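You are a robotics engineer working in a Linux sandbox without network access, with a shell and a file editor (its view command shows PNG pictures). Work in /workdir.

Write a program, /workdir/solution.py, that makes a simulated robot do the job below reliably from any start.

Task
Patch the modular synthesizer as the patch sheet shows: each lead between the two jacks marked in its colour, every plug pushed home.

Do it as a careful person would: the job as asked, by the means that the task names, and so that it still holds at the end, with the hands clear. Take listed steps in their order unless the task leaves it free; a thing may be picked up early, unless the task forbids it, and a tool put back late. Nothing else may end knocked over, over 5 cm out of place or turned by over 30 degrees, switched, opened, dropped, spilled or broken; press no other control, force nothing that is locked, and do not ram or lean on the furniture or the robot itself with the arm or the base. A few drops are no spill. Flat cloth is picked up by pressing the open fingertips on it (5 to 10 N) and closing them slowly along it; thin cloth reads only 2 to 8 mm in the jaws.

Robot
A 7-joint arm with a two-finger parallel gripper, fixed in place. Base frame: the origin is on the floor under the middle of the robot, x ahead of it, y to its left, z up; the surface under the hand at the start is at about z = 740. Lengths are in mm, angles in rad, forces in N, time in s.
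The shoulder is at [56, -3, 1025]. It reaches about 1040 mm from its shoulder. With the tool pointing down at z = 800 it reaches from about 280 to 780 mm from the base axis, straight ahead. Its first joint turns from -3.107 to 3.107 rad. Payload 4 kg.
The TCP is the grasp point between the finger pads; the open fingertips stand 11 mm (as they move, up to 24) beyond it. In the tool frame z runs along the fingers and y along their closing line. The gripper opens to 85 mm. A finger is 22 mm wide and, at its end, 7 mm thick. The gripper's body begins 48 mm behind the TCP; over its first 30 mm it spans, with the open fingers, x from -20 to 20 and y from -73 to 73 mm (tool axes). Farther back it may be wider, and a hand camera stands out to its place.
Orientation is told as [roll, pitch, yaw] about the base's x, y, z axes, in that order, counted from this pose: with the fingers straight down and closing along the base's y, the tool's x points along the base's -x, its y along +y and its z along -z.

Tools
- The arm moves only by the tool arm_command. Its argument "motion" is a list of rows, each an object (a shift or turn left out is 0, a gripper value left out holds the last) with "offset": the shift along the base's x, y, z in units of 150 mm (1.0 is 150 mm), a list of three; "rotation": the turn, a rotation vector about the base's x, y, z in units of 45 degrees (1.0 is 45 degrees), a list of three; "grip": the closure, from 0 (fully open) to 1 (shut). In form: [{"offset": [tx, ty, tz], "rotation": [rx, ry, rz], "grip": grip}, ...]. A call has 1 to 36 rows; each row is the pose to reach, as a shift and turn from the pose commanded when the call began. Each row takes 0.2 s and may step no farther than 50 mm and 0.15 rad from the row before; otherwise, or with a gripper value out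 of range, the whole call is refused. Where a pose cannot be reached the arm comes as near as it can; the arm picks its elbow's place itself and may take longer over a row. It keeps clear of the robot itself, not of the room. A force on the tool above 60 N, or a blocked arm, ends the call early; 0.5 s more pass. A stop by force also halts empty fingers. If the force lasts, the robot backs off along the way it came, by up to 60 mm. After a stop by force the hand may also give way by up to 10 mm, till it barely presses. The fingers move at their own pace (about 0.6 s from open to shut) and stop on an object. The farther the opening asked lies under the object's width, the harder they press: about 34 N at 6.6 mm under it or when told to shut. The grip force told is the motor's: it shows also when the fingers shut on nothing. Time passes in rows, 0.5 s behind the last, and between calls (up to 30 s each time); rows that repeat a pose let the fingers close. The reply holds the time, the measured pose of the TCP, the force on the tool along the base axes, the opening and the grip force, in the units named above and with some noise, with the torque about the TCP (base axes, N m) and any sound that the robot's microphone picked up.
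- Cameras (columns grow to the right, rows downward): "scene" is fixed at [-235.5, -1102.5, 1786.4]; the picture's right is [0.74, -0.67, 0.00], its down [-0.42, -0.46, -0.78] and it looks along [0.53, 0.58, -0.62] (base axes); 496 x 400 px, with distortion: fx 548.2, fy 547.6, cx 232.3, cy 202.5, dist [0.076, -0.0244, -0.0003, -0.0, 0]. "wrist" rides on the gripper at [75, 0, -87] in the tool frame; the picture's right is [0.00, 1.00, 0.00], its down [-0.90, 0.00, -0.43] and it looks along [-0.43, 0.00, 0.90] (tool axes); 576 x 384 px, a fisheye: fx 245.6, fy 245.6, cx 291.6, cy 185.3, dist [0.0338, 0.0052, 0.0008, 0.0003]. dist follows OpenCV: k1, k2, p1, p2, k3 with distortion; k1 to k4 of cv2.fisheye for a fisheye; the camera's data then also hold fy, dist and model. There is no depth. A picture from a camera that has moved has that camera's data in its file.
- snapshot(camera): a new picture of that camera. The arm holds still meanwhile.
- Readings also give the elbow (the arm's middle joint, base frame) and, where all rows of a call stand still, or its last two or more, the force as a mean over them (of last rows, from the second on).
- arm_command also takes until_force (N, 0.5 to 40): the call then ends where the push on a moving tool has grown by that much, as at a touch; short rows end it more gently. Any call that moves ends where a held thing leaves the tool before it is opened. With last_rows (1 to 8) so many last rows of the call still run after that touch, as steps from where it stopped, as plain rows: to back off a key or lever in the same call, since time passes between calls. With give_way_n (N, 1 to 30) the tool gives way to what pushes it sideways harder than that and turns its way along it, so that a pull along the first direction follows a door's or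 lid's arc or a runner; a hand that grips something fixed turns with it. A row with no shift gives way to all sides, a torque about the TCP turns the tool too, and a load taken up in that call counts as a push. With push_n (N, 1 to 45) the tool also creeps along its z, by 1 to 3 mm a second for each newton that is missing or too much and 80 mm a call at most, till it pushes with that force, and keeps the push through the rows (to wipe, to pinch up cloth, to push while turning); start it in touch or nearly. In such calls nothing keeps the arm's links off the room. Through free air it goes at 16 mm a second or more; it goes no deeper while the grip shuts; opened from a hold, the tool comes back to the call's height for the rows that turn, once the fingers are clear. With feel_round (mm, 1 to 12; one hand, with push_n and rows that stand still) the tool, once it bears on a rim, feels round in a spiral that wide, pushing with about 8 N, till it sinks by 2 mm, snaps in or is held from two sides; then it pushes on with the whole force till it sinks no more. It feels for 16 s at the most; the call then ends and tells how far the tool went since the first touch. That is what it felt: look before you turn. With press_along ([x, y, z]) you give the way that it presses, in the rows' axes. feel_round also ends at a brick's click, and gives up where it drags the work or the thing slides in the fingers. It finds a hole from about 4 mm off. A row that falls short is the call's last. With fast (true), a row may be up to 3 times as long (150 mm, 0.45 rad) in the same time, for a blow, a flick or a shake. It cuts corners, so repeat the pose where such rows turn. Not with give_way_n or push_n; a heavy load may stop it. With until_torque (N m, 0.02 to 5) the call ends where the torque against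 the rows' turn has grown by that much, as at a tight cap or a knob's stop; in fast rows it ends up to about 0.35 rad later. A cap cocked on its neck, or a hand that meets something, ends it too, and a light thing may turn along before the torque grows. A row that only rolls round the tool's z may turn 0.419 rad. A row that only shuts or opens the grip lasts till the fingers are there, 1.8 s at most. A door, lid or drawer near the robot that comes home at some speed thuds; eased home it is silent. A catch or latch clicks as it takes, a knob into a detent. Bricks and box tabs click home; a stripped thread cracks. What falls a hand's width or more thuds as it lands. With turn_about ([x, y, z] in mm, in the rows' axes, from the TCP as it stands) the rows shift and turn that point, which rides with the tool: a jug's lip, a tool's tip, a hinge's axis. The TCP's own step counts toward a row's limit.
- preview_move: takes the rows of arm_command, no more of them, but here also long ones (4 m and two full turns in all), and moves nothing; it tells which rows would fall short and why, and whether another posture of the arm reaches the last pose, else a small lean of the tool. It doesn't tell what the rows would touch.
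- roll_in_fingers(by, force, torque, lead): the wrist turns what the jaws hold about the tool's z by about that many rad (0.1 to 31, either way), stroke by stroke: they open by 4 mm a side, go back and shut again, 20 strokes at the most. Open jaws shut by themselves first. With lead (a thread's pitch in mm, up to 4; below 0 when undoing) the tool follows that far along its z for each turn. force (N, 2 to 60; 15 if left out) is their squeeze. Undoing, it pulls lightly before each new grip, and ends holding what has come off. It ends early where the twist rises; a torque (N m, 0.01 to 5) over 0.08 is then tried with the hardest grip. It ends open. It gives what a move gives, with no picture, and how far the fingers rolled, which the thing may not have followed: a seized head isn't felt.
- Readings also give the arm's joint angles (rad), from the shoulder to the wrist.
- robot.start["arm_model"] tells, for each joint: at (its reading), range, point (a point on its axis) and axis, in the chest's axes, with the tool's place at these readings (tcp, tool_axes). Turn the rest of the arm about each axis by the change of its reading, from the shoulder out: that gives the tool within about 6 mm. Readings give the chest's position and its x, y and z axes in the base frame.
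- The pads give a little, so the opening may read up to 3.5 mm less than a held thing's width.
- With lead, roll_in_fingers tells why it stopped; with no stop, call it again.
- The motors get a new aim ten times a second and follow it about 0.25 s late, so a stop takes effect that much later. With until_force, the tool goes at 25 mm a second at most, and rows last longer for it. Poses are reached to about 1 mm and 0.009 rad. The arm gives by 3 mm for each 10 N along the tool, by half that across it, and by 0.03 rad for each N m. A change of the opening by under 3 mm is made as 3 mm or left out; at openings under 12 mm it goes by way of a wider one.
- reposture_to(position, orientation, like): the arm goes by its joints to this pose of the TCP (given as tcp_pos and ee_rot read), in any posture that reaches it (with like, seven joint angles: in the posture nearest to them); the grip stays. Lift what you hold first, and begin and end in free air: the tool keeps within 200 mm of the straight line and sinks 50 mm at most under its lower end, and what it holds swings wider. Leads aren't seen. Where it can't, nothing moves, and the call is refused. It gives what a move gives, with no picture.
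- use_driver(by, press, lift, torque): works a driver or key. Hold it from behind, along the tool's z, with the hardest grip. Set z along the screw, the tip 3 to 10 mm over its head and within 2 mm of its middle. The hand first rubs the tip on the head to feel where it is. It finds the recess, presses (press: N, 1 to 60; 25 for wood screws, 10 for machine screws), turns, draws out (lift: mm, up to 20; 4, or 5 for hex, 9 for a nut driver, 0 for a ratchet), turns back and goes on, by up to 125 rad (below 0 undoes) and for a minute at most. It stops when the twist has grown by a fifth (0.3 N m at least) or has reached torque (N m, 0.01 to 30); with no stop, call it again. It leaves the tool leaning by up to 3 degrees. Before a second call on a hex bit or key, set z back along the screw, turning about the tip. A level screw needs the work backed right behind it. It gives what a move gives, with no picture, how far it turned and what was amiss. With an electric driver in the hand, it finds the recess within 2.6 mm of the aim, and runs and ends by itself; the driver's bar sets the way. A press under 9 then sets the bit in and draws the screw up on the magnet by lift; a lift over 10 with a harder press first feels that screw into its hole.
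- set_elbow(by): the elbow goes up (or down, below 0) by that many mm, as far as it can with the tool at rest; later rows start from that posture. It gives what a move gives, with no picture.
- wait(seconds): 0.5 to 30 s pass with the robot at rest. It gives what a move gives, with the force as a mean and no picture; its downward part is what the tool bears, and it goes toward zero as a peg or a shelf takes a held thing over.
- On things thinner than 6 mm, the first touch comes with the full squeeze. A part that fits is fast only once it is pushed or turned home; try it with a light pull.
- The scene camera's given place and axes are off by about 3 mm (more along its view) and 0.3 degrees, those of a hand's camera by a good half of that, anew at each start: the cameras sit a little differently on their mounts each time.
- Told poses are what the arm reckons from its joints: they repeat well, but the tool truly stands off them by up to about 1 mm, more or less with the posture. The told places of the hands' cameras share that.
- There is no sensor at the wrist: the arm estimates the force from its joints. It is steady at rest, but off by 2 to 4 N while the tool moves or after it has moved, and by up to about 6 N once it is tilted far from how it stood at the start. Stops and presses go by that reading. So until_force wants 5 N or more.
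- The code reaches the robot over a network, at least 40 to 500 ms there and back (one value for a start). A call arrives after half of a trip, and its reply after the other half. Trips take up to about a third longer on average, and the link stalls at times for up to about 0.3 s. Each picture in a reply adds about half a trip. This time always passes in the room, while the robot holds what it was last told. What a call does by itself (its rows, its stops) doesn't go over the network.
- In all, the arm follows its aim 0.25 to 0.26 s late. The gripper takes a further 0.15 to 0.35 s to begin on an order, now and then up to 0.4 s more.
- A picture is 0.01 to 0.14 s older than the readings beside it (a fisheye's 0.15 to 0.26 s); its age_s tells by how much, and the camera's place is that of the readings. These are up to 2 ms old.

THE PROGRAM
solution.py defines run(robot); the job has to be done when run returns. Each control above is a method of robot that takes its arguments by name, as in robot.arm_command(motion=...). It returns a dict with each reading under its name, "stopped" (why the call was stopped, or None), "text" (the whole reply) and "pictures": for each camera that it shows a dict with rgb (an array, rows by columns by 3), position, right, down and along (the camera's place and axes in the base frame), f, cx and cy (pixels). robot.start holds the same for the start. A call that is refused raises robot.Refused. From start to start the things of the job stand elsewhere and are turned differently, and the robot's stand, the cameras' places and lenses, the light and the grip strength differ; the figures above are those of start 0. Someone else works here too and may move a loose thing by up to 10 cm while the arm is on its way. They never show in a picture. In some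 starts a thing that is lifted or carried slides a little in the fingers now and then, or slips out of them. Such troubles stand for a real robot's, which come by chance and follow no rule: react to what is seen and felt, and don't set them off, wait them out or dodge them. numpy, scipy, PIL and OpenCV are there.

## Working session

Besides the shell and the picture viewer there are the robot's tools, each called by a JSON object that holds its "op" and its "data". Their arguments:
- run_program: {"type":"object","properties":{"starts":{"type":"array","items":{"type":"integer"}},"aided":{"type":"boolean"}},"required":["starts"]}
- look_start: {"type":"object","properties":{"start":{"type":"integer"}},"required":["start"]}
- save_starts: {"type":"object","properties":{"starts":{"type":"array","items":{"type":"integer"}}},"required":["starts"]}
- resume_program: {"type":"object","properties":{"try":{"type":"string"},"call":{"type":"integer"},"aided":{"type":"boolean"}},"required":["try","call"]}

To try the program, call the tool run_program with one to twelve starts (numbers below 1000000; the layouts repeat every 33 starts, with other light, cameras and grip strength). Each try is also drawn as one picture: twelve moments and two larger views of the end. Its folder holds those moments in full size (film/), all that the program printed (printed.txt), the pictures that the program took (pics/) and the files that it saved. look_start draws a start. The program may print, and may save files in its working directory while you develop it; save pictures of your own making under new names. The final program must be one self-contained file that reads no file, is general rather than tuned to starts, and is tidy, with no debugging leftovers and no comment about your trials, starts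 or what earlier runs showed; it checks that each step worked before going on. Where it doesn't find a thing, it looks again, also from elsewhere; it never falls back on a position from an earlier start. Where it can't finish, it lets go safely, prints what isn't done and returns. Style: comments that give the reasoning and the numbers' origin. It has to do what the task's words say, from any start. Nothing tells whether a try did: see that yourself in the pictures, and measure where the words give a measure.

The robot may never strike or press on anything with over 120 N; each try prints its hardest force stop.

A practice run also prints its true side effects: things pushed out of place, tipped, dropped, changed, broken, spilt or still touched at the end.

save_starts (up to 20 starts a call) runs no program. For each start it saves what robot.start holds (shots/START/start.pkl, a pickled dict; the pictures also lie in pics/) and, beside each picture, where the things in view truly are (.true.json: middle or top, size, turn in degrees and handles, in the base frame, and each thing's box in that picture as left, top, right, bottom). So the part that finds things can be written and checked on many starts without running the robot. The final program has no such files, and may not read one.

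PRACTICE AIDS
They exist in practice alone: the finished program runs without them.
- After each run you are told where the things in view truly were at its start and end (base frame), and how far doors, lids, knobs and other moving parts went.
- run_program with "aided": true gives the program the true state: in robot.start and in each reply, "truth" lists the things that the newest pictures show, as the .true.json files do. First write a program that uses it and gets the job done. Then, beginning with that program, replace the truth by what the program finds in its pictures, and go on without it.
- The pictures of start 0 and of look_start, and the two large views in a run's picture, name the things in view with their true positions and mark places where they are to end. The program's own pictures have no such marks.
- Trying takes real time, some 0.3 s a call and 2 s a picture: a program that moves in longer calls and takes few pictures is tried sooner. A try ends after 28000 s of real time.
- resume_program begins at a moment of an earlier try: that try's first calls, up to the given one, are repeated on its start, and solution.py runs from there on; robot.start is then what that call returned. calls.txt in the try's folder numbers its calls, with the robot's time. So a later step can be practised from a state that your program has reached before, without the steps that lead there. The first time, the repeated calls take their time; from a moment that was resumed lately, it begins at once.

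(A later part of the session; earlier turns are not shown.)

View /workdir/v/z.png

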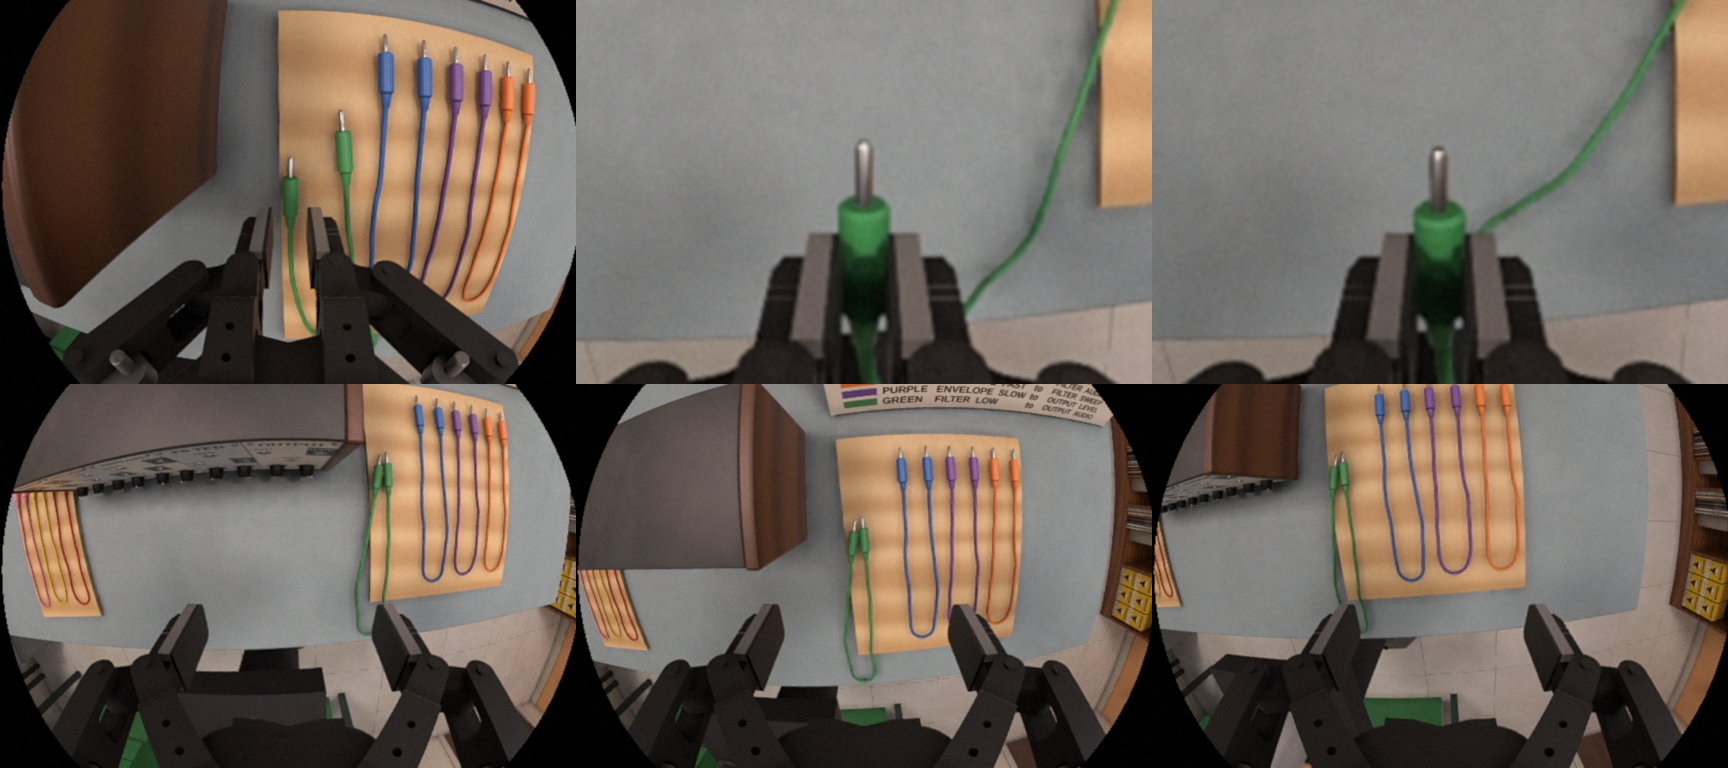

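```bash
cd /workdir; ls; wc -l src/*; cat mk.sh final.sh
```

```text
__pycache__
at.py
base.py
cases.pkl
data.py
ed.py
ev.sh
exp
final.sh
fit2.py
fitpanel.py
geo.py
lay.py
lib.py
mk.sh
mont.py
mv.py
names.py
p1.py
p2.py
p3.py
panel.npy
panelx.npy
pics
pl.py
rp.py
runs
shots
solution.py
src
src_v1
src_v2
src_v3
src_v4
src_v5
start0
t1.py
t10.py
t2.py
t3.py
t4.py
t5.py
t6.py
t7.py
t8.py
t9.py
tg.py
ts.py
v
   12 src/a0_log.py
   68 src/a1_head.py
   46 src/a2_hand.py
   75 src/b1_view.py
   19 src/b2_colour.py
  160 src/c1_case.py
   53 src/c2_sheet.py
  318 src/d1_leads.py
  166 src/e_arm.py
   57 src/f_bench.py
  693 src/g_job.py
 1667 total
#!/bin/bash
cd /workdir; cat src/*.py $1 > solution.py
#!/bin/bash
# the delivered file: all of src without the development lines
cat $(ls src/*.py | grep -v a0_log) | grep -vE '^\s*log\(|# DEV$' | python3 -c "import sys; open('solution.py','w').write(sys.stdin.read().rstrip()+'\n')"
python3 -m py_compile solution.py && wc -l solution.py
```

```bash
cd /workdir; cat src/g_job.py
```

```text
# ---- The job ----------------------------------------------------------------------
TABLE_FRONT = 265.0     # the table reaches at least this far out from the panel
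CARRY_Z = 905.0         # fingertips and plug pass 20 mm above the case
GRIP_AT = -3.0          # behind the barrel's middle: the pads then stop 6 mm short of the panel
TIP_AT = BARREL / 2 + PIN
TWIST, NOD = rad(6), rad(2)     # the wiggle that seats a plug: about as much as fits between its neighbours
PATIENCE = 4000.0       # seconds; the whole job takes about a quarter of this
TOUCH = 7.0             # the least force that is surely a touch: the estimate is off by 4 N in motion
OPENING = 18.0          # 3.5 mm to spare on each side of a barrel
STANDS_OUT = 4.5        # a plug that is home shows -1 to 3 mm of pin, one before its catch 7 mm
# Three viewpoints (u, d) round a place, not in one line, so that cables of any direction show their height.
STEREO = ((-115, 45), (0, -35), (115, 45))
# Where to look for a lost plug, as (u, d) on its own side: before the panel, then the boards.
SEARCH = ((50, 80), (290, -20), (420, 20), (280, 130), (-150, 80), (300, -130), (-340, -20))


class Grip:
    """The hand round a spot of a plug or cable, the fingertips `depth` below it.

    `tilt` counts from square to the spot's axis. `level` is the surface under it."""

    def __init__(self, spot, level, tilt, depth):
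        self.spot, self.level, self.tilt, self.depth = spot, level, tilt, depth
        self.pose = Pose(spot.middle - depth * UP, spot.heading, tilt - spot.pitch)
        # Leaning lowers one corner of the 22 mm wide fingertips, which meets a surface first.
        self.corner = 11 * np.sin(abs(self.pose.tilt))

    def at(self, spot):
        return Grip(spot, self.level, self.tilt, self.depth)


class Socket:
    """A held plug at a hole; `middle` is the barrel's middle in the tool frame."""

    def __init__(self, hole, heading, middle, tilt=0.0, roll=0.0):
        self.hole, self.heading, self.middle, self.tilt, self.roll = hole, heading, middle, tilt, roll
        self.inward = unit(heading)
        self.tip = middle + TIP_AT * np.array([np.cos(tilt), 0, np.sin(tilt)])

    def leaning(self, tilt, roll):
        return Socket(self.hole, self.heading, self.middle, tilt, roll)

    def pose(self, depth, twist=0.0, nod=0.0):
        """The hand's pose with the pin's tip so deep in the hole."""
        return Pose.placing(self.tip, self.hole + depth * self.inward, self.heading, self.tilt + nod, self.roll + twist)

    def depth(self, pose):
        return (pose.point(self.tip) - self.hole) @ self.inward


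class Job:
    def __init__(self, robot):
        self.robot, self.arm, self.bench = robot, Arm(robot), Bench()
        self.patch = {}         # jack: colour, as the sheet has it
        self.lying = {}         # colour: where its loose plugs were last seen
        self.errors = []        # where holes truly were, from where the camera put them
        self.in_vain = []       # places where a closer look or the fingers found nothing to hold
        self.lifts = 0          # how often the lead in work has been fished out
        self.taken = None       # the grip by which the held plug was taken up

    # -- Looking around --
    def find_case(self):
        """From the scene camera and the hand camera; failing that, from all round."""
        bench, arm = self.bench, self.arm
        pictures = self.robot.start["pictures"]
        scene, hand = View(pictures["scene"]), View(pictures["wrist"])
        found = bench.find_case(scene) or bench.find_case(hand)
        for bearing in rad([0, -50, 50, -25, 25]):
            if found:
                return
            arm.unwind(Pose(arm.shoulder + 400 * unit(bearing) + 45 * UP, bearing, rad(30)))
            found = bench.find_case(arm.look()) or bench.find_case(arm.look("scene"))
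        if not found:
            raise Trouble("the synthesizer was not found")

    def read_sheet(self):
        """Look beside and behind the case, from above the sheet's top, until its dots read."""
        arm, case = self.arm, self.bench.case
        # Tilted by 50 degrees, the camera looks about square at the leaning card, and from
        # 300 mm it takes in all of it. The places right of the case come first.
        for u, back in ((400, 290), (400, 370), (500, 320), (300, 320), (-400, 300), (0, 400)):
            target = case.point(u, -260, 1065)
            poses = (Pose(target - back * unit(heading), heading, rad(50))
                     for heading in case.heading + rad([0, -12, 12, -25, 25, -40, 40]))
            pose = next((pose for pose in poses if arm.reaches(pose) and arm.elbow_out(pose)), None)
            if pose is None:
                continue
            with suppress(Trouble):     # the view from where the arm stopped may still do
                arm.unwind(pose)
            arm.move(hold=1)            # lets the picture, a quarter second old, catch up
            view = arm.look()
            _, sheet = sweep(view, SHEET, case.point(u, 0, 0), case.heading + rad(np.arange(-36, 37, 3)),
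                             np.arange(-100, 420, 6), SHEET_LEAN)
            score, sheet = align(view, SHEET, sheet, 210, 745, 1040)
            log(f"sheet {score:.2f} {case.local([*sheet.xy, 740]).round()}")
            self.patch = read_patch(view, sheet) if score > MATCHES else None
            if self.patch:
                self.bench.sheet = sheet
                return
        raise Trouble("the patch sheet could not be read")

    def look_down(self, point):
        """The leads round a point, seen from above it with the fingers out of the way.

        From 280 mm a pixel covers about a millimetre, and the fingertips stay above the case."""
        arm, case, views = self.arm, self.bench.case, []
        eyes = [np.append(point[:2], 1035) + u * case.right - d * case.inward for u, d in STEREO]
        for eye in min(eyes, eyes[::-1], key=lambda eyes: np.linalg.norm(eyes[0] - arm.aim.tips)):
            arm.move(self.aloft(), Pose.placing(CAMERA_AT, eye, case.heading, rad(10)), opening=85, hold=1)
            views.append(arm.look())
        return Sight(views, self.bench, np.append(point[:2], 0) - 50 * case.inward, 190)

    def aloft(self):
        return self.arm.aim.at_height(max(CARRY_Z, self.arm.aim.tips[2]))

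    def out_from_panel(self, pose, least):
        case = self.bench.case
        return pose.shifted(-max(0, least - case.local(pose.tips)[1]) * case.inward)

    def face_panel(self, u, **options):
        """Look down along the panel at `u`, and renew the case's place."""
        arm, bench = self.arm, self.bench
        for tilt, out, z in ((10, 125, CARRY_Z), (25, 150, CARRY_Z), (25, 150, 1000)):
            arm.move(self.aloft(), Pose(bench.case.point(u, out, z), bench.case.heading, rad(tilt)), hold=1, **options)
            view, was = arm.look(), bench.case.xy
            if not (bench.track_case(view) or bench.find_case(view)):
                bench.find_case(arm.look("scene"))
            elif np.linalg.norm(bench.case.xy - was) < 25:      # else it was moved: look from the right place
                return view
        raise Trouble("the panel is not where it was")

    def survey(self):
        """Note where each lead lies, and how the hand camera sits: the known height of the
        plugs on the boards tells its error along its view, the fingers that to the side."""
        too_high, views = [], []
        for u in (-290, 320):       # the middles of the boards beside the case
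            sight = self.look_down(self.bench.case.point(u, -50, 0))
            views += sight.views
            for colour in TINTS:
                plugs = sight.plugs(colour)[:2]
                if plugs:
                    self.lying[colour] = np.mean([plug.middle for plug in plugs], 0)
                too_high += [plug.middle[2] - MAP_Z for plug in plugs if sight.level(plug) == BOARD_Z]
        ahead = np.clip(np.median(too_high), -7, 7) if len(too_high) > 3 else 0.0   # a median wants a few
        self.arm.mount = np.array([-fingers_off_centre(views), 0, ahead])
        log(f"mount {self.arm.mount.round(1)} of {len(too_high)}")

    def anchors(self, colour):
        """The plugs of this colour that are in their jacks."""
        case = self.bench.case
        return [Spot(case.jack(k) - BARREL / 2 * case.inward, case.heading)
                for k, plugged in self.bench.plugged.items() if plugged == colour]

    def untried(self, spot):
        return all(spot.distance(place) > 12 for place in self.in_vain)     # half a finger's width

    def find_plugs(self, colour, search):
        """The loose plugs of this colour, the inner one first, and the sight that shows them."""
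        case = self.bench.case

        def look(place):
            sight = self.look_down(place)
            plugs = filter(self.untried, sight.plugs(colour, np.arange(TABLE_Z + 4, TABLE_Z + 50, 3)))
            log("notes " + " ".join(f"{np.round(m[:-1], 2)} {case.local(m[-1].middle).round()} {np.degrees(m[-1].pitch):.0f}" for m in sight.notes[:3] if m[0] > 0.7 and m[2] < 0.6))
            return [sight.settled(plug) for plug in plugs][:2 - len(self.anchors(colour))], sight

        last = self.lying.get(colour, case.point(400, -50, 0))
        side = np.sign(case.local(last)[0])
        for place in [last] + [case.point(side * u, d, 0) for u, d in SEARCH if search]:
            plugs, sight = look(place)
            if plugs and plugs[0].distance(place) > 120:        # a slanting view: look again from above
                plugs, sight = look(plugs[0].middle)
            if plugs:
                plugs.sort(key=lambda plug: abs(case.local(plug.middle)[0]))
                self.lying[colour] = np.mean([plug.middle for plug in plugs], 0)
                log(f"found {colour} " + " ".join(f"{case.local(p.middle).round()} h{np.degrees(wrap(p.heading - case.heading)):.0f} p{np.degrees(p.pitch):.0f}" for p in plugs))
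                break
        return plugs, sight

    def gap(self, view, jack):
        """How much bare pin shows at a jack, or None where its plug is not in it."""
        outs = np.arange(30, -8, -0.25)
        # Follow the barrel's top toward the panel; its outer half must have the lead's colour.
        ridge = self.bench.case.point(jack * PITCH + np.array([-2, 0, 2]), outs[:, None], jack_z(jack) + 5)
        end = barrel_end(view, self.patch[jack], ridge, outs < 14)
        barrel = tint(sample(view.rgb, view.pixel(ridge[outs > 14])))
        log(f"gap {jack} {None if end is None else outs[end]} {np.median(off_colour(barrel, self.patch[jack])):.2f}")
        # Gloss takes a barrel's tint up to 0.17 off its colour; the bare panel is 0.3 off or more.
        return outs[end] - 1 if end is not None and np.median(off_colour(barrel, self.patch[jack])) < 0.24 else None

    def slip(self, view, colour, middle, tilt):
        """How far the held plug's shoulder shows ahead of where it should be."""
        axis, up = np.array([np.cos(tilt), 0, np.sin(tilt)]), np.array([np.sin(tilt), 0, -np.cos(tilt)])
        along = np.arange(2, 26, 0.25)
        # The camera looks back at the shoulder. Its colour ends at the pin's root, where the pin may
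        # mirror it, and 1.3 mm early at its shaded lower rim, where a cable behind may prolong it.
        slips = []
        for height, aside, early in ((2, 0.7, 0), (-4.4, 3.3, 1.3)):
            track = middle + height * up + along[:, None, None] * axis + np.outer([-aside, aside], [0, 1, 0])
            end = barrel_end(view, colour, view.tcp + track @ view.tool_axes.T)
            slips.append(np.inf if end is None else along[end] + early - BARREL / 2)
        return min(slips, key=abs)

    # -- Planning --
    def order(self):
        """The jacks in the order of work, lead by lead.

        Beside one upper plug the fingers can lean away to reach a lower jack; between
        two they cannot. Leads nearer the case go first, so that none is drawn over another."""
        place = {colour: self.bench.case.local(point)[0] for colour, point in self.lying.items()}
        place = {colour: place.get(colour, 500.0) for colour in TINTS}
        # Of a lead's two jacks, the one nearer its board comes first: the free end is dragged less.
        jacks = {colour: sorted((k for k in self.patch if self.patch[k] == colour),
                                key=lambda k: -k * place[colour]) for colour in TINTS}

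        def cost(colours):
            turn = {k: i for i, k in enumerate(k for colour in colours for k in jacks[colour])}
            hemmed = [sum(turn.get(k + step, 99) < turn[k] for step in (-1, 1)) for k in turn if k % 2 == 0]
            crossed = sum(place[a] / place[b] > 1 for a, b in combinations(colours, 2))
            swaps = sum(place[a] * place[b] < 0 for a, b in zip(colours, colours[1:]))
            return 100 * hemmed.count(2) + 1.5 * hemmed.count(1) + crossed + 0.1 * swaps

        return [k for colour in min(permutations(TINTS), key=cost) for k in jacks[colour]]

    def hems_in(self, jack):
        """Whether a plug in this jack would leave a lower jack that still wants one between two upper plugs."""
        waiting = set(self.patch) - set(self.bench.plugged)
        return jack % 2 and any(jack + step in waiting and jack + 2 * step in self.bench.plugged for step in (-1, 1))

    def has_room(self, spot, sight, colour, width):
        """Whether the fingers would take in no other lead here, and come down on none within `width`.

        The open pads are 22 mm long and stand from 9 to 19 mm to each side."""
        def strip(right, left):
            return spot.point(*mesh(-12, 12, right, left))

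        pads, low = np.concatenate([strip(9, width), strip(-width, -9)]), spot.middle[2] - 12
        return not (sight.cluttered(strip(-9, 9), low, set(TINTS) - {colour}) or sight.cluttered(pads, low, TINTS))

    def fits(self, pose, margin):
        """Whether the hand reaches the pose, and keeps `margin` from all that is tall on its way down."""
        return self.arm.reaches(pose) and all(
            self.bench.clearance(pose.raised(by), OPENING) > margin for by in (0, 45, 90))

    def plan_grip(self, plug, sight, colour, fussy=True, margin=7):
        """The wrist leans back by 10 degrees, since it has to clear the panel later.
        More lean lifts the pads off a lying plug, so it is a last resort."""
        spot = plug.shifted(GRIP_AT)
        on_board = sight.on_board(spot.point(*mesh(-14, 14, -18, 18))) > 0.02
        if not -0.4 < plug.pitch < 0.6 or fussy and not self.has_room(spot, sight, colour, 19):
            return None
        for tilt in (10,) if fussy else (10, 15):
            grip = Grip(spot, sight.level(plug), rad(tilt), 9)
            # The pads must reach 2.5 mm past the axis before a corner meets the surface.
            if spot.middle[2] - grip.corner - (BOARD_Z if on_board else TABLE_Z) > 2.5 and self.fits(grip.pose, margin):
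                return grip
< truncated lines 257-398 >
...           self.hover(grip)
            close = Sight([self.arm.look()], self.bench, plug.middle, 40)
            seen = [other for other in close.plugs(colour, plug.middle[2:], plug.pitch)
                    if other.distance(plug.middle) < 14 and abs(wrap(other.heading - plug.heading)) < 0.4]
            if not seen:
                self.in_vain.append(plug.middle)
                break
            moved, plug = seen[0].distance(plug.middle), seen[0]
            log(f"hover moved {moved:.1f} m{close.notes[0][0]:.2f}")
            grip = grip.at(plug.shifted(GRIP_AT))
            if not self.fits(grip.pose, 3):
                raise Trouble(f"no room for the hand at the {colour} plug")
            if moved < 7:       # farther off, the view was too slanted to trust
                return grip
        raise Trouble(f"the {colour} plug is not where it was seen")

    def pick(self, grip):
        """Take the plug; returns its middle in the tool frame."""
        arm, plug = self.arm, grip.spot.shifted(-GRIP_AT)
        touch = self.touch_down(grip) or TABLE_Z
        # Touch tells the surface's height better than sight does, unless the plug lies
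        # on something, or a finger met something else than the surface under it.
        rise = touch - grip.corner - grip.level
        if plug.underside() > grip.level + 1 or rise > 2.5 or rise < -2.5 and touch > TABLE_Z + grip.corner + 2.5:
            rise = 0.0
        if touch > grip.spot.middle[2] + rise - 2:
            raise Trouble("a finger came down on something")
        arm.move(grip.pose.at_height(max(touch + 0.5, grip.pose.tips[2])))
        arm.move(opening=0)
        if not self.holds_plug():
            raise Trouble(f"the fingers closed to {arm.width:.1f} mm, not on one plug")
        middle = (plug.middle + rise * UP - arm.pose.tcp) @ arm.pose.axes
        log(f"picked w={arm.width} touch {touch:.1f} r {rise:.1f} m {middle.round(1)} tilt {np.degrees(grip.tilt):.0f}")
        return middle * [1, 0, 1]

    def carry(self, grip):
        """Up, then out from beside the case, so that the cable does not wrap round its corner."""
        up = grip.pose.at_height(CARRY_Z)
        self.arm.move(up, self.out_from_panel(up, 50), step=30)

    def lean(self, socket, tilts):
        """Set the hand's lean at the jack so that it has room for a twist to either side."""
        def room(lean):
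            poses = [socket.leaning(*lean).pose(PIN, twist) for twist in (-TWIST, TWIST)]
            if not all(self.arm.reaches(pose) for pose in poses):
                return -1
            return min(3, *(self.bench.clearance(pose, 15) for pose in poses))

        # The first lean with 3 mm to spare wins; those that fit between plugs come later in the list.
        lean = max(product(tilts, rad([0, 5, -5, 15, -15, 20, -20, 25, -25])), key=room)
        log(f"room {room(lean):.1f} lean {np.degrees(lean).round()}")
        if room(lean) < 1:
            raise Trouble("no room for the fingers at the jack")
        return socket.leaning(*lean)

    def socket(self, jack, middle):
        """The holes felt so far correct what sight tells of the next."""
        hole = self.bench.case.jack(jack) + (np.median(self.errors, 0) if self.errors else 0)
        return Socket(hole, self.bench.case.heading, middle)

    def insert(self, jack, grip, middle):
        """Bring the held plug into its jack; true if it was heard to snap home."""
        arm, colour = self.arm, self.patch[jack]
        self.carry(grip)
        for spiral in (5, 8):
            view = self.face_panel(110 * np.sign(self.bench.case.local(grip.spot.middle)[0]), step=30)
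            slip = self.slip(view, colour, middle, grip.tilt)
            log(f"slip {slip:.1f} w={arm.width}")
            if not self.holds_plug() or abs(slip) > 4:      # beyond 4 mm, the pads would near the panel or the boot
                raise Trouble(f"the {colour} plug has slipped in the fingers")
            socket = self.socket(jack, middle + slip * np.array([np.cos(grip.tilt), 0, np.sin(grip.tilt)]))
            socket = self.lean(socket, [grip.tilt])
            arm.move(socket.pose(-45).at_height(CARRY_Z), socket.pose(-10).at_height(CARRY_Z - 15), step=30)
            if arm.move(socket.pose(-10), socket.pose(-5), step=5, hold=1, until_force=14):
                arm.move(socket.pose(-10).at_height(CARRY_Z), step=20)
                raise Trouble("the hand met something before the jack")
            rest = arm.force
            # The case slides from about 13 N on, so the hole is sought with less.
            arm.move(push_n=9, feel_round=spiral, press_along=socket.inward.tolist())
            depth = socket.depth(arm.pose)
            log(f"felt {jack} depth {depth:.1f} off {((arm.pose.point(socket.tip) - self.bench.case.jack(jack)) @ self.bench.case.axes.T).round(1)} {arm.heard}")
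            if not self.holds_plug():
                raise Trouble(f"the {colour} plug has left the fingers")
            if depth > 5:       # deeper than the pin could get beside the jack's nut
                socket.hole = arm.pose.point(socket.tip) - depth * socket.inward
                snapped = self.seat(socket, rest)
                if snapped:
                    self.errors.append(socket.hole - self.bench.case.jack(jack))
                if snapped or self.stuck(socket):
                    self.release(jack)
                    return snapped
            arm.move(socket.pose(-10), socket.pose(-10).at_height(CARRY_Z), step=12)
        raise Trouble(f"the {colour} plug did not find its jack")

    def stuck(self, socket):
        """Draw the plug out gently; true, with the hand back in place, if the jack holds on to it."""
        here = self.arm.aim
        held = self.arm.move(socket.pose(-10), step=1.5, until_force=TOUCH)
        log(f"stuck {held}")
        if held:
            self.arm.move(here, step=3)
        return bool(held)

    def regrip(self, jack, gap):
        """Take hold of a plug that stands out of its jack by `gap`, and seat it."""
        arm = self.arm
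        self.bench.plugged.pop(jack, None)
        # In the air the pads can reach well past the barrel's axis.
        socket = self.lean(self.socket(jack, np.array([-GRIP_AT, 0, FINGERTIP - 4])), rad([10, 30, 50]))
        pose = socket.pose(PIN - gap)
        above = pose.shifted(-45 * pose.axes[:, 2])
        arm.move(self.aloft(), above.at_height(max(CARRY_Z, above.tips[2])), opening=17)
        if arm.move(above, pose, step=5, hold=1, until_force=10):
            raise Trouble("the hand met something at the jack")
        rest = arm.force
        arm.move(opening=0)
        if not self.holds_plug():
            raise Trouble(f"the fingers closed to {arm.width:.1f} mm, not on one plug")
        self.seat(socket, rest)
        self.release(jack)

    def seat(self, socket, rest):
        """Twist the plug to and fro under a steady push until it snaps home; true if it did.

        Friction on the pin can hold more than the case's feet do, and the twist
        takes it away. The arm is the spring (about 6 mm to 10 N), so the case can
        never be pushed farther than the arm is sent."""
        arm, start = self.arm, socket.depth(self.arm.pose)

        def twist(swings, ahead):
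            phases = np.arange(1, 6 * swings + 1) * np.pi / 3
            arm.move(*(socket.pose(start, TWIST * np.sin(phase), NOD * np.sin(phase * 2 / 3) * (swings > 1))
                       .shifted(ahead) for phase in phases), hold=1)
            log(f"seat ahead {(ahead @ self.bench.case.axes.T).round(1)} F {((arm.force - rest) @ self.bench.case.axes.T).round(1)} depth {socket.depth(arm.pose):.1f} {arm.heard}")

        def toward(push):
            """The shift that brings the push to so many newtons, with no side force."""
            return np.clip(0.5 * (arm.force - rest + push * socket.inward), -3, 3)

        ahead = 7.5 * (socket.inward + 0.25 * UP)       # a level push also bears down, by about this share
        for push in (11, 12, 13, 14, 15):
            if "snap" in arm.heard or socket.depth(arm.pose) > PIN + 4:
                break
            twist(3, ahead)
            ahead += toward(9 if "snap" in arm.heard else push)
        snapped = "snap" in arm.heard
        if snapped:
            twist(1, ahead)     # the catch takes before the shoulder touches
        arm.move(socket.pose(socket.depth(arm.pose)))
        return snapped

    def release(self, jack):
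        """Let go of a plug in its jack, and draw the fingers back along themselves."""
        arm = self.arm
        self.bench.plugged[jack], self.taken = self.patch[jack], None
        arm.move(opening=15)
        arm.move(arm.aim.shifted(-60 * arm.aim.axes[:, 2]), step=20)

    def holds_plug(self):
        return 8.5 < self.arm.width < 12.5      # an 11 mm barrel, in pads that give

    def put_back(self, grip):
        """Lay a held plug down where it came from; there was room for the fingers there."""
        arm, aloft = self.arm, self.aloft()
        arm.move(aloft, self.out_from_panel(aloft, 70), grip.pose.at_height(CARRY_Z), grip.pose.raised(30), step=25)
        arm.move(grip.pose.raised(6), step=4, until_force=TOUCH)

    def let_go(self):
        self.arm.move(opening=max(OPENING, self.arm.opening))
        self.arm.move(self.aloft(), step=25)

    def recover(self):
        """Empty the hand and lift it; each step is tried even if the one before failed."""
        steps = [self.let_go, self.let_go]
        if self.taken and self.holds_plug():
            steps.insert(0, partial(self.put_back, self.taken))
        self.taken = None
        for step in steps:
            with suppress(Trouble):
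                step()

    def tidy_posture(self):
        """Long sweeps wind the arm's first and third joints against each other."""
        arm, case = self.arm, self.bench.case
        if abs(arm.joints[2]) > 1.2 or abs(arm.joints[6] - arm.twist(arm.pose)) > 1.2:
            pose = Pose(case.point(case.local(arm.aim.tips)[0] / 2, 0, 1000), case.heading)
            arm.move(self.aloft(), arm.aim.at_height(1000))
            arm.unwind(pose)

    # -- The whole --
    def mend(self, jack):
        """Look at a jack and push its plug home if it stands out; true where a plug is home."""
        for pushes in range(3):
            # A cable may hide the plug from one side.
            gaps = (self.gap(self.face_panel(jack * PITCH + aside), jack) for aside in (0, 25, -25))
            gap = next((gap for gap in gaps if gap is not None), None)
            if gap is None:
                self.bench.plugged.pop(jack, None)
                return False
            self.bench.plugged[jack] = self.patch[jack]
            if gap < STANDS_OUT:
                return True
            if pushes < 2:
                self.regrip(jack, gap)
        raise Trouble(f"the {self.patch[jack]} plug does not go home")

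    def fetch(self, colour, stir):
        """A loose plug's grip. The lead is first moved into the open where needed, or where `stir` asks."""
        for moves in range(5):
            plugs, sight = self.find_plugs(colour, search=moves == 0)
            for plug in plugs:
                grip = None if stir and not moves else self.plan_grip(plug, sight, colour)
                if grip:
                    return self.aim_at(plug, grip, colour)
                plan = self.plan_drag(plug, sight, colour) if moves < 4 else None
                if plan:
                    self.lying[colour] = plan[2]
                    self.drag(*plan[:2])
                    break
            else:
                if moves > 2 or not self.fish_out(colour, plugs, sight):
                    break
        for plug in plugs:
            grip = self.plan_grip(plug, sight, colour, fussy=False)
            if grip:
                return self.aim_at(plug, grip, colour)
        self.in_vain.clear()
        raise Trouble(f"no way to take a loose {colour} plug" if plugs else f"no loose {colour} plug was found")

    def plug_in(self, jack, look_first):
        """One plug, from the table into its jack, in up to six tries.

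        After two and after four failures the lead is laid anew, so that no try repeats for ever."""
        case, colour = self.bench.case, self.patch[jack]
        self.in_vain, self.lifts = [], 0
        for failures in range(6):
            if self.arm.reply["t"] > PATIENCE:
                return
            try:
                self.tidy_posture()
                if look_first and self.mend(jack):
                    return
                grip = self.fetch(colour, stir=failures in (2, 4))
                middle = self.pick(grip)
                self.taken, look_first = grip, True     # a try that fails now may leave the plug in the jack
                if self.insert(jack, grip, middle):
                    # Plugging one end draws the other to about here.
                    self.lying[colour] = case.point(240 * np.sign(case.local(grip.spot.middle)[0]), 50, 0)
                    return
            except Trouble as trouble:
                print(f"{colour} lead, jack {jack + 8} from the left: {trouble}")
                log(f"TROUBLE {trouble}")
                self.recover()

    def unfinished(self):
        """The jacks whose plugs do not show home. From straight above, no plug hides another."""
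        jacks = []
        for middle in (-5, 0, 5):
            view = self.face_panel(middle * PITCH, opening=85)
            gaps = {k: self.gap(view, k) for k in self.patch if abs(k - middle) <= 2}
            jacks += [k for k, gap in gaps.items() if gap is None or gap > STANDS_OUT]
        return [k for k in self.order() if k in jacks]

    def patch_all(self):
        """Do the whole job; returns the jacks that are left undone."""
        self.find_case()
        self.read_sheet()
        case = self.bench.case
        self.arm.unwind(Pose(case.point(0, 40, 1040), case.heading))
        self.face_panel(-110)
        self.survey()
        self.face_panel(110)
        left = self.order()
        log(left)
        for again in range(4):      # only the last pass may hem a jack in
            for jack in left:
                if again == 3 or not self.hems_in(jack):
                    log(f"==== jack {jack} {self.patch[jack]}")
                    self.plug_in(jack, look_first=again > 0)
            log("==== check")
            left = self.unfinished()
            if not left:
                break
        return left


def run(robot):
    job = Job(robot)
    try:
        left = [f"{job.patch[k]} plug in jack {k + 8} from the left" for k in job.patch_all()]
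        print("Not seen home: " + ", ".join(left) if left else "All 14 plugs are home.")
    except Trouble as trouble:
        print(f"Stopped with {len(job.bench.plugged)} of 14 plugs in their jacks: {trouble}")
        job.recover()
    with suppress(Trouble):
        job.arm.move(job.arm.aim.at_height(max(1000, job.arm.aim.tips[2])))
```

```bash
cd /workdir; sed -n 255,402p src/g_job.py
```

```text
            if spot.middle[2] - grip.corner - (BOARD_Z if on_board else TABLE_Z) > 2.5 and self.fits(grip.pose, margin):
                return grip
        return None

    def plan_pinches(self, spot, sight, colour, fussy=True):
        """The grips by which a cable can be pinched at this spot."""
        flat = Spot(spot.middle, spot.heading)
        # Beside a board, the finger that lands on it would stop the other one above the cable.
        near, under = (sight.on_board(flat.point(*mesh(-14, 14, -aside, aside))) for aside in (18, 4))
        stepped = spot.middle[2] < BOARD_Z + 3 and near > 0.02 and under < 0.9
        # Under an arch of its own lead, the fingers may take the arch instead.
        arched = fussy and sight.cluttered(flat.point(*mesh(-12, 12, -9, 9)), spot.middle[2] + 25, [colour])
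        if (stepped or arched or abs(spot.pitch) > 0.8 or not self.untried(spot)
                or not self.has_room(flat, sight, colour, 19 if fussy else 10)):
            return []
        grips = (Grip(flat, sight.level(flat), rad(tilt), 8) for tilt in (5, -8, 18))
        return [grip for grip in grips if self.fits(grip.pose.at_height(max(grip.pose.tips[2], grip.level)), 10)]

    def plan_drag(self, plug, sight, colour):
        """Where to pinch the plug's cable, where to draw it, and where the plug will then lie; or None.

        The shortest and straightest pull wins that brings the plug to where it can be gripped,
        stays on the table, leaves 30 mm of slack to a plugged end, and crosses no plugged lead."""
        case, anchors = self.bench.case, self.anchors(colour)
        moored = set(self.bench.plugged.values()) - {colour}
        options = [(length + 0.5 * abs(turn) + index, grip, rad(turn), length, 5 * index)
                   for index, spot in list(enumerate(sight.cable(colour, plug, 200)))[5::3]
                   if spot.middle[2] < MAP_Z + 20       # pulling an arch down would kink it
                   for grip in self.plan_pinches(spot, sight, colour)
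                   for turn in (0, 12, -12, 25, -25, 45, -45, 70, -70, 100, -100) for length in range(45, 220, 15)]
        tried = {}
        for _, grip, turn, length, used in sorted(options, key=lambda option: option[0]):
            start = Spot([*grip.spot.middle[:2], MAP_Z], grip.spot.heading + turn)
            end = start.point(-length)
            if case.local(end)[1] > TABLE_FRONT - 25 or any(
                    np.linalg.norm(end - anchor.point(-22)) > LEAD - used - 30 for anchor in anchors):
                continue
            # The plug trails the pinch like a drawbar.
            bar, trailing = plug.distance(start.middle), plug.middle
            for pinch in np.linspace(start.middle, end, 12):
                heading = np.arctan2(*(trailing - pinch)[1::-1])
                trailing = pinch + bar * unit(heading)
            if plug.distance(trailing) < 30:    # a shorter way is lost as the cable springs back
                continue
            key = (*(trailing[:2] / 6).round(), round(heading / 0.15))
            if key not in tried:
                tried[key] = self.plan_grip(sight.settled(Spot(trailing - 8 * UP, heading)), sight, colour, margin=16)
            if tried[key] and not sight.cluttered(start.point(*mesh(-length - 12, 0, -12, 12)), TABLE_Z, moored):
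                drawn = Pose(end, heading, grip.tilt)
                if self.fits(drawn, 10) and self.fits(drawn.shifted((start.middle - end) / 2), 8):
                    return grip, drawn, trailing
        return None

    def plan_lift(self, cable, sight, colour):
        """How to fish a lead out from among others, as (grip, way through the air), or None.

        `cable` lists spots with their distance from the loose plug. The pinched cable is lifted
        until its plug clears the others, swung out beside the case, and laid down backward."""
        case, anchors = self.bench.case, self.anchors(colour)
        # How far from the plug to pinch, and by how much to turn it: never twice running the same way.
        wanted, swing = ((50, 35), (110, 80), (30, 0))[self.lifts % 3]
        for fussy, (used, spot) in product((True, False), sorted(cable, key=lambda item: abs(item[0] - wanted))):
            grips = self.plan_pinches(spot, sight, colour, fussy) if 15 < used < 230 else []
            if not grips:
                continue
            pinch, hang = grips[0].pose, used + BOOT + BARREL + PIN
            root = anchors[0].point(-BARREL / 2 - BOOT) if anchors else pinch.tips
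            slack = LEAD - used - 55        # bends and loops take up some of the length

            def tethered(pose):
                """The pose, drawn toward the lead's plugged end as far as the slack demands."""
                way = pose.tips - root
                excess = 1 - np.sqrt(max(slack ** 2 - way[2] ** 2, 0)) / (np.hypot(*way[:2]) + 1e-6)
                return self.out_from_panel(pose.shifted(-max(excess, 0) * way * [1, 1, 0]), 90)

            side = np.sign(case.local(root)[0]) or 1
            high, heading = min(HIGH_Z + hang, root[2] + 0.8 * slack, 1000), case.heading - side * rad(swing)
            way = [pinch.raised(30), tethered(pinch.at_height(high))]
            way += [tethered(Pose(case.point(290 * side, 90, z), heading)) for z in (high, min(BOARD_Z + hang, high))]
            return grips[0], way + [way[-1].shifted(-min(0.7 * hang, 100) * unit(heading)).at_height(765 + 0.1 * used)]
        return None

    # -- Handling --
    def hover(self, grip):
        """From 37 mm above a plug, the camera sees all of it ahead of the fingertips."""
        arm, pose = self.arm, grip.pose.raised(grip.depth + 37)
        if np.linalg.norm(arm.aim.tips - pose.tips) > 20:
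            arm.move(self.aloft(), pose.at_height(CARRY_Z), opening=OPENING)
        arm.move(pose, step=22, hold=1, opening=OPENING)

    def touch_down(self, grip):
        """Lower the open fingers past the grip; returns the height at which they are stopped, or None."""
        arm = self.arm
        arm.move(grip.pose.raised(grip.depth + 23), grip.pose.raised(grip.depth + 6), step=12)
        lowest = max(grip.pose.tips[2] - 9, TABLE_Z - 4)
        return arm.pose.tips[2] if arm.move(grip.pose.at_height(lowest), step=3, until_force=TOUCH) else None

    def pinch(self, grip):
        """Take a cable; one reads 2 to 4 mm in the jaws."""
        arm = self.arm
        self.hover(grip)
        touch = self.touch_down(grip) or TABLE_Z
        # Closing brings the fingertips half a millimetre lower.
        arm.move(grip.pose.at_height(max(touch + 0.5, grip.pose.tips[2])))
        arm.move(opening=0)
        log(f"pinched {arm.width} at {self.bench.case.local(grip.spot.middle).round()} touch {touch:.1f}")
        if not 1 < arm.width < 4.8:
            self.in_vain.append(grip.spot.middle)
            raise Trouble(f"the fingers closed to {arm.width:.1f} mm, not on one cable")

    def drag(self, grip, drawn):
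        log(f"drag to {self.bench.case.local(drawn.tips).round()}")
        self.pinch(grip)
        self.arm.move(self.arm.aim.raised(6), drawn, step=14)
        self.let_go()

    def fish_out(self, colour, plugs, sight):
        """Lift a lead whose plug is hidden or hemmed in out into the open; true if it was moved."""
        case, anchors = self.bench.case, self.anchors(colour)
        cable = [(5 * i, spot) for plug in plugs for i, spot in enumerate(sight.cable(colour, plug, 200))]
        plan = self.plan_lift(cable, sight, colour)
        if plan is None and anchors:
            sight = self.look_down(anchors[0].point(-80))
            cable = [(LEAD - 5 * i, Spot(spot.middle, spot.heading + np.pi, -spot.pitch))
                     for i, spot in enumerate(sight.cable(colour, anchors[0], LEAD))]
            plan = self.plan_lift(cable, sight, colour)
        if plan is None:
            return False
        grip, way = plan
        log("fish " + " ".join(str(case.local(pose.tips).round()) for pose in way))
        self.lifts += 1
        self.pinch(grip)
        self.lying[colour] = way[-2].tips
        # It stops at less than would slide the case. Where the lift ends early, the rest may still do.
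        if self.arm.move(*way, step=20, until_force=10) and self.arm.move(*way[-2:], step=20, until_force=10):
            self.in_vain.append(grip.spot.middle)
            raise Trouble(f"the {colour} lead is caught")
        self.let_go()
        return True

    def aim_at(self, plug, grip, colour):
        """Hover over the plug, and set the grip by a close look."""
        for _ in range(3):
            self.hover(grip)
            close = Sight([self.arm.look()], self.bench, plug.middle, 40)
            seen = [other for other in close.plugs(colour, plug.middle[2:], plug.pitch)
                    if other.distance(plug.middle) < 14 and abs(wrap(other.heading - plug.heading)) < 0.4]
            if not seen:
```

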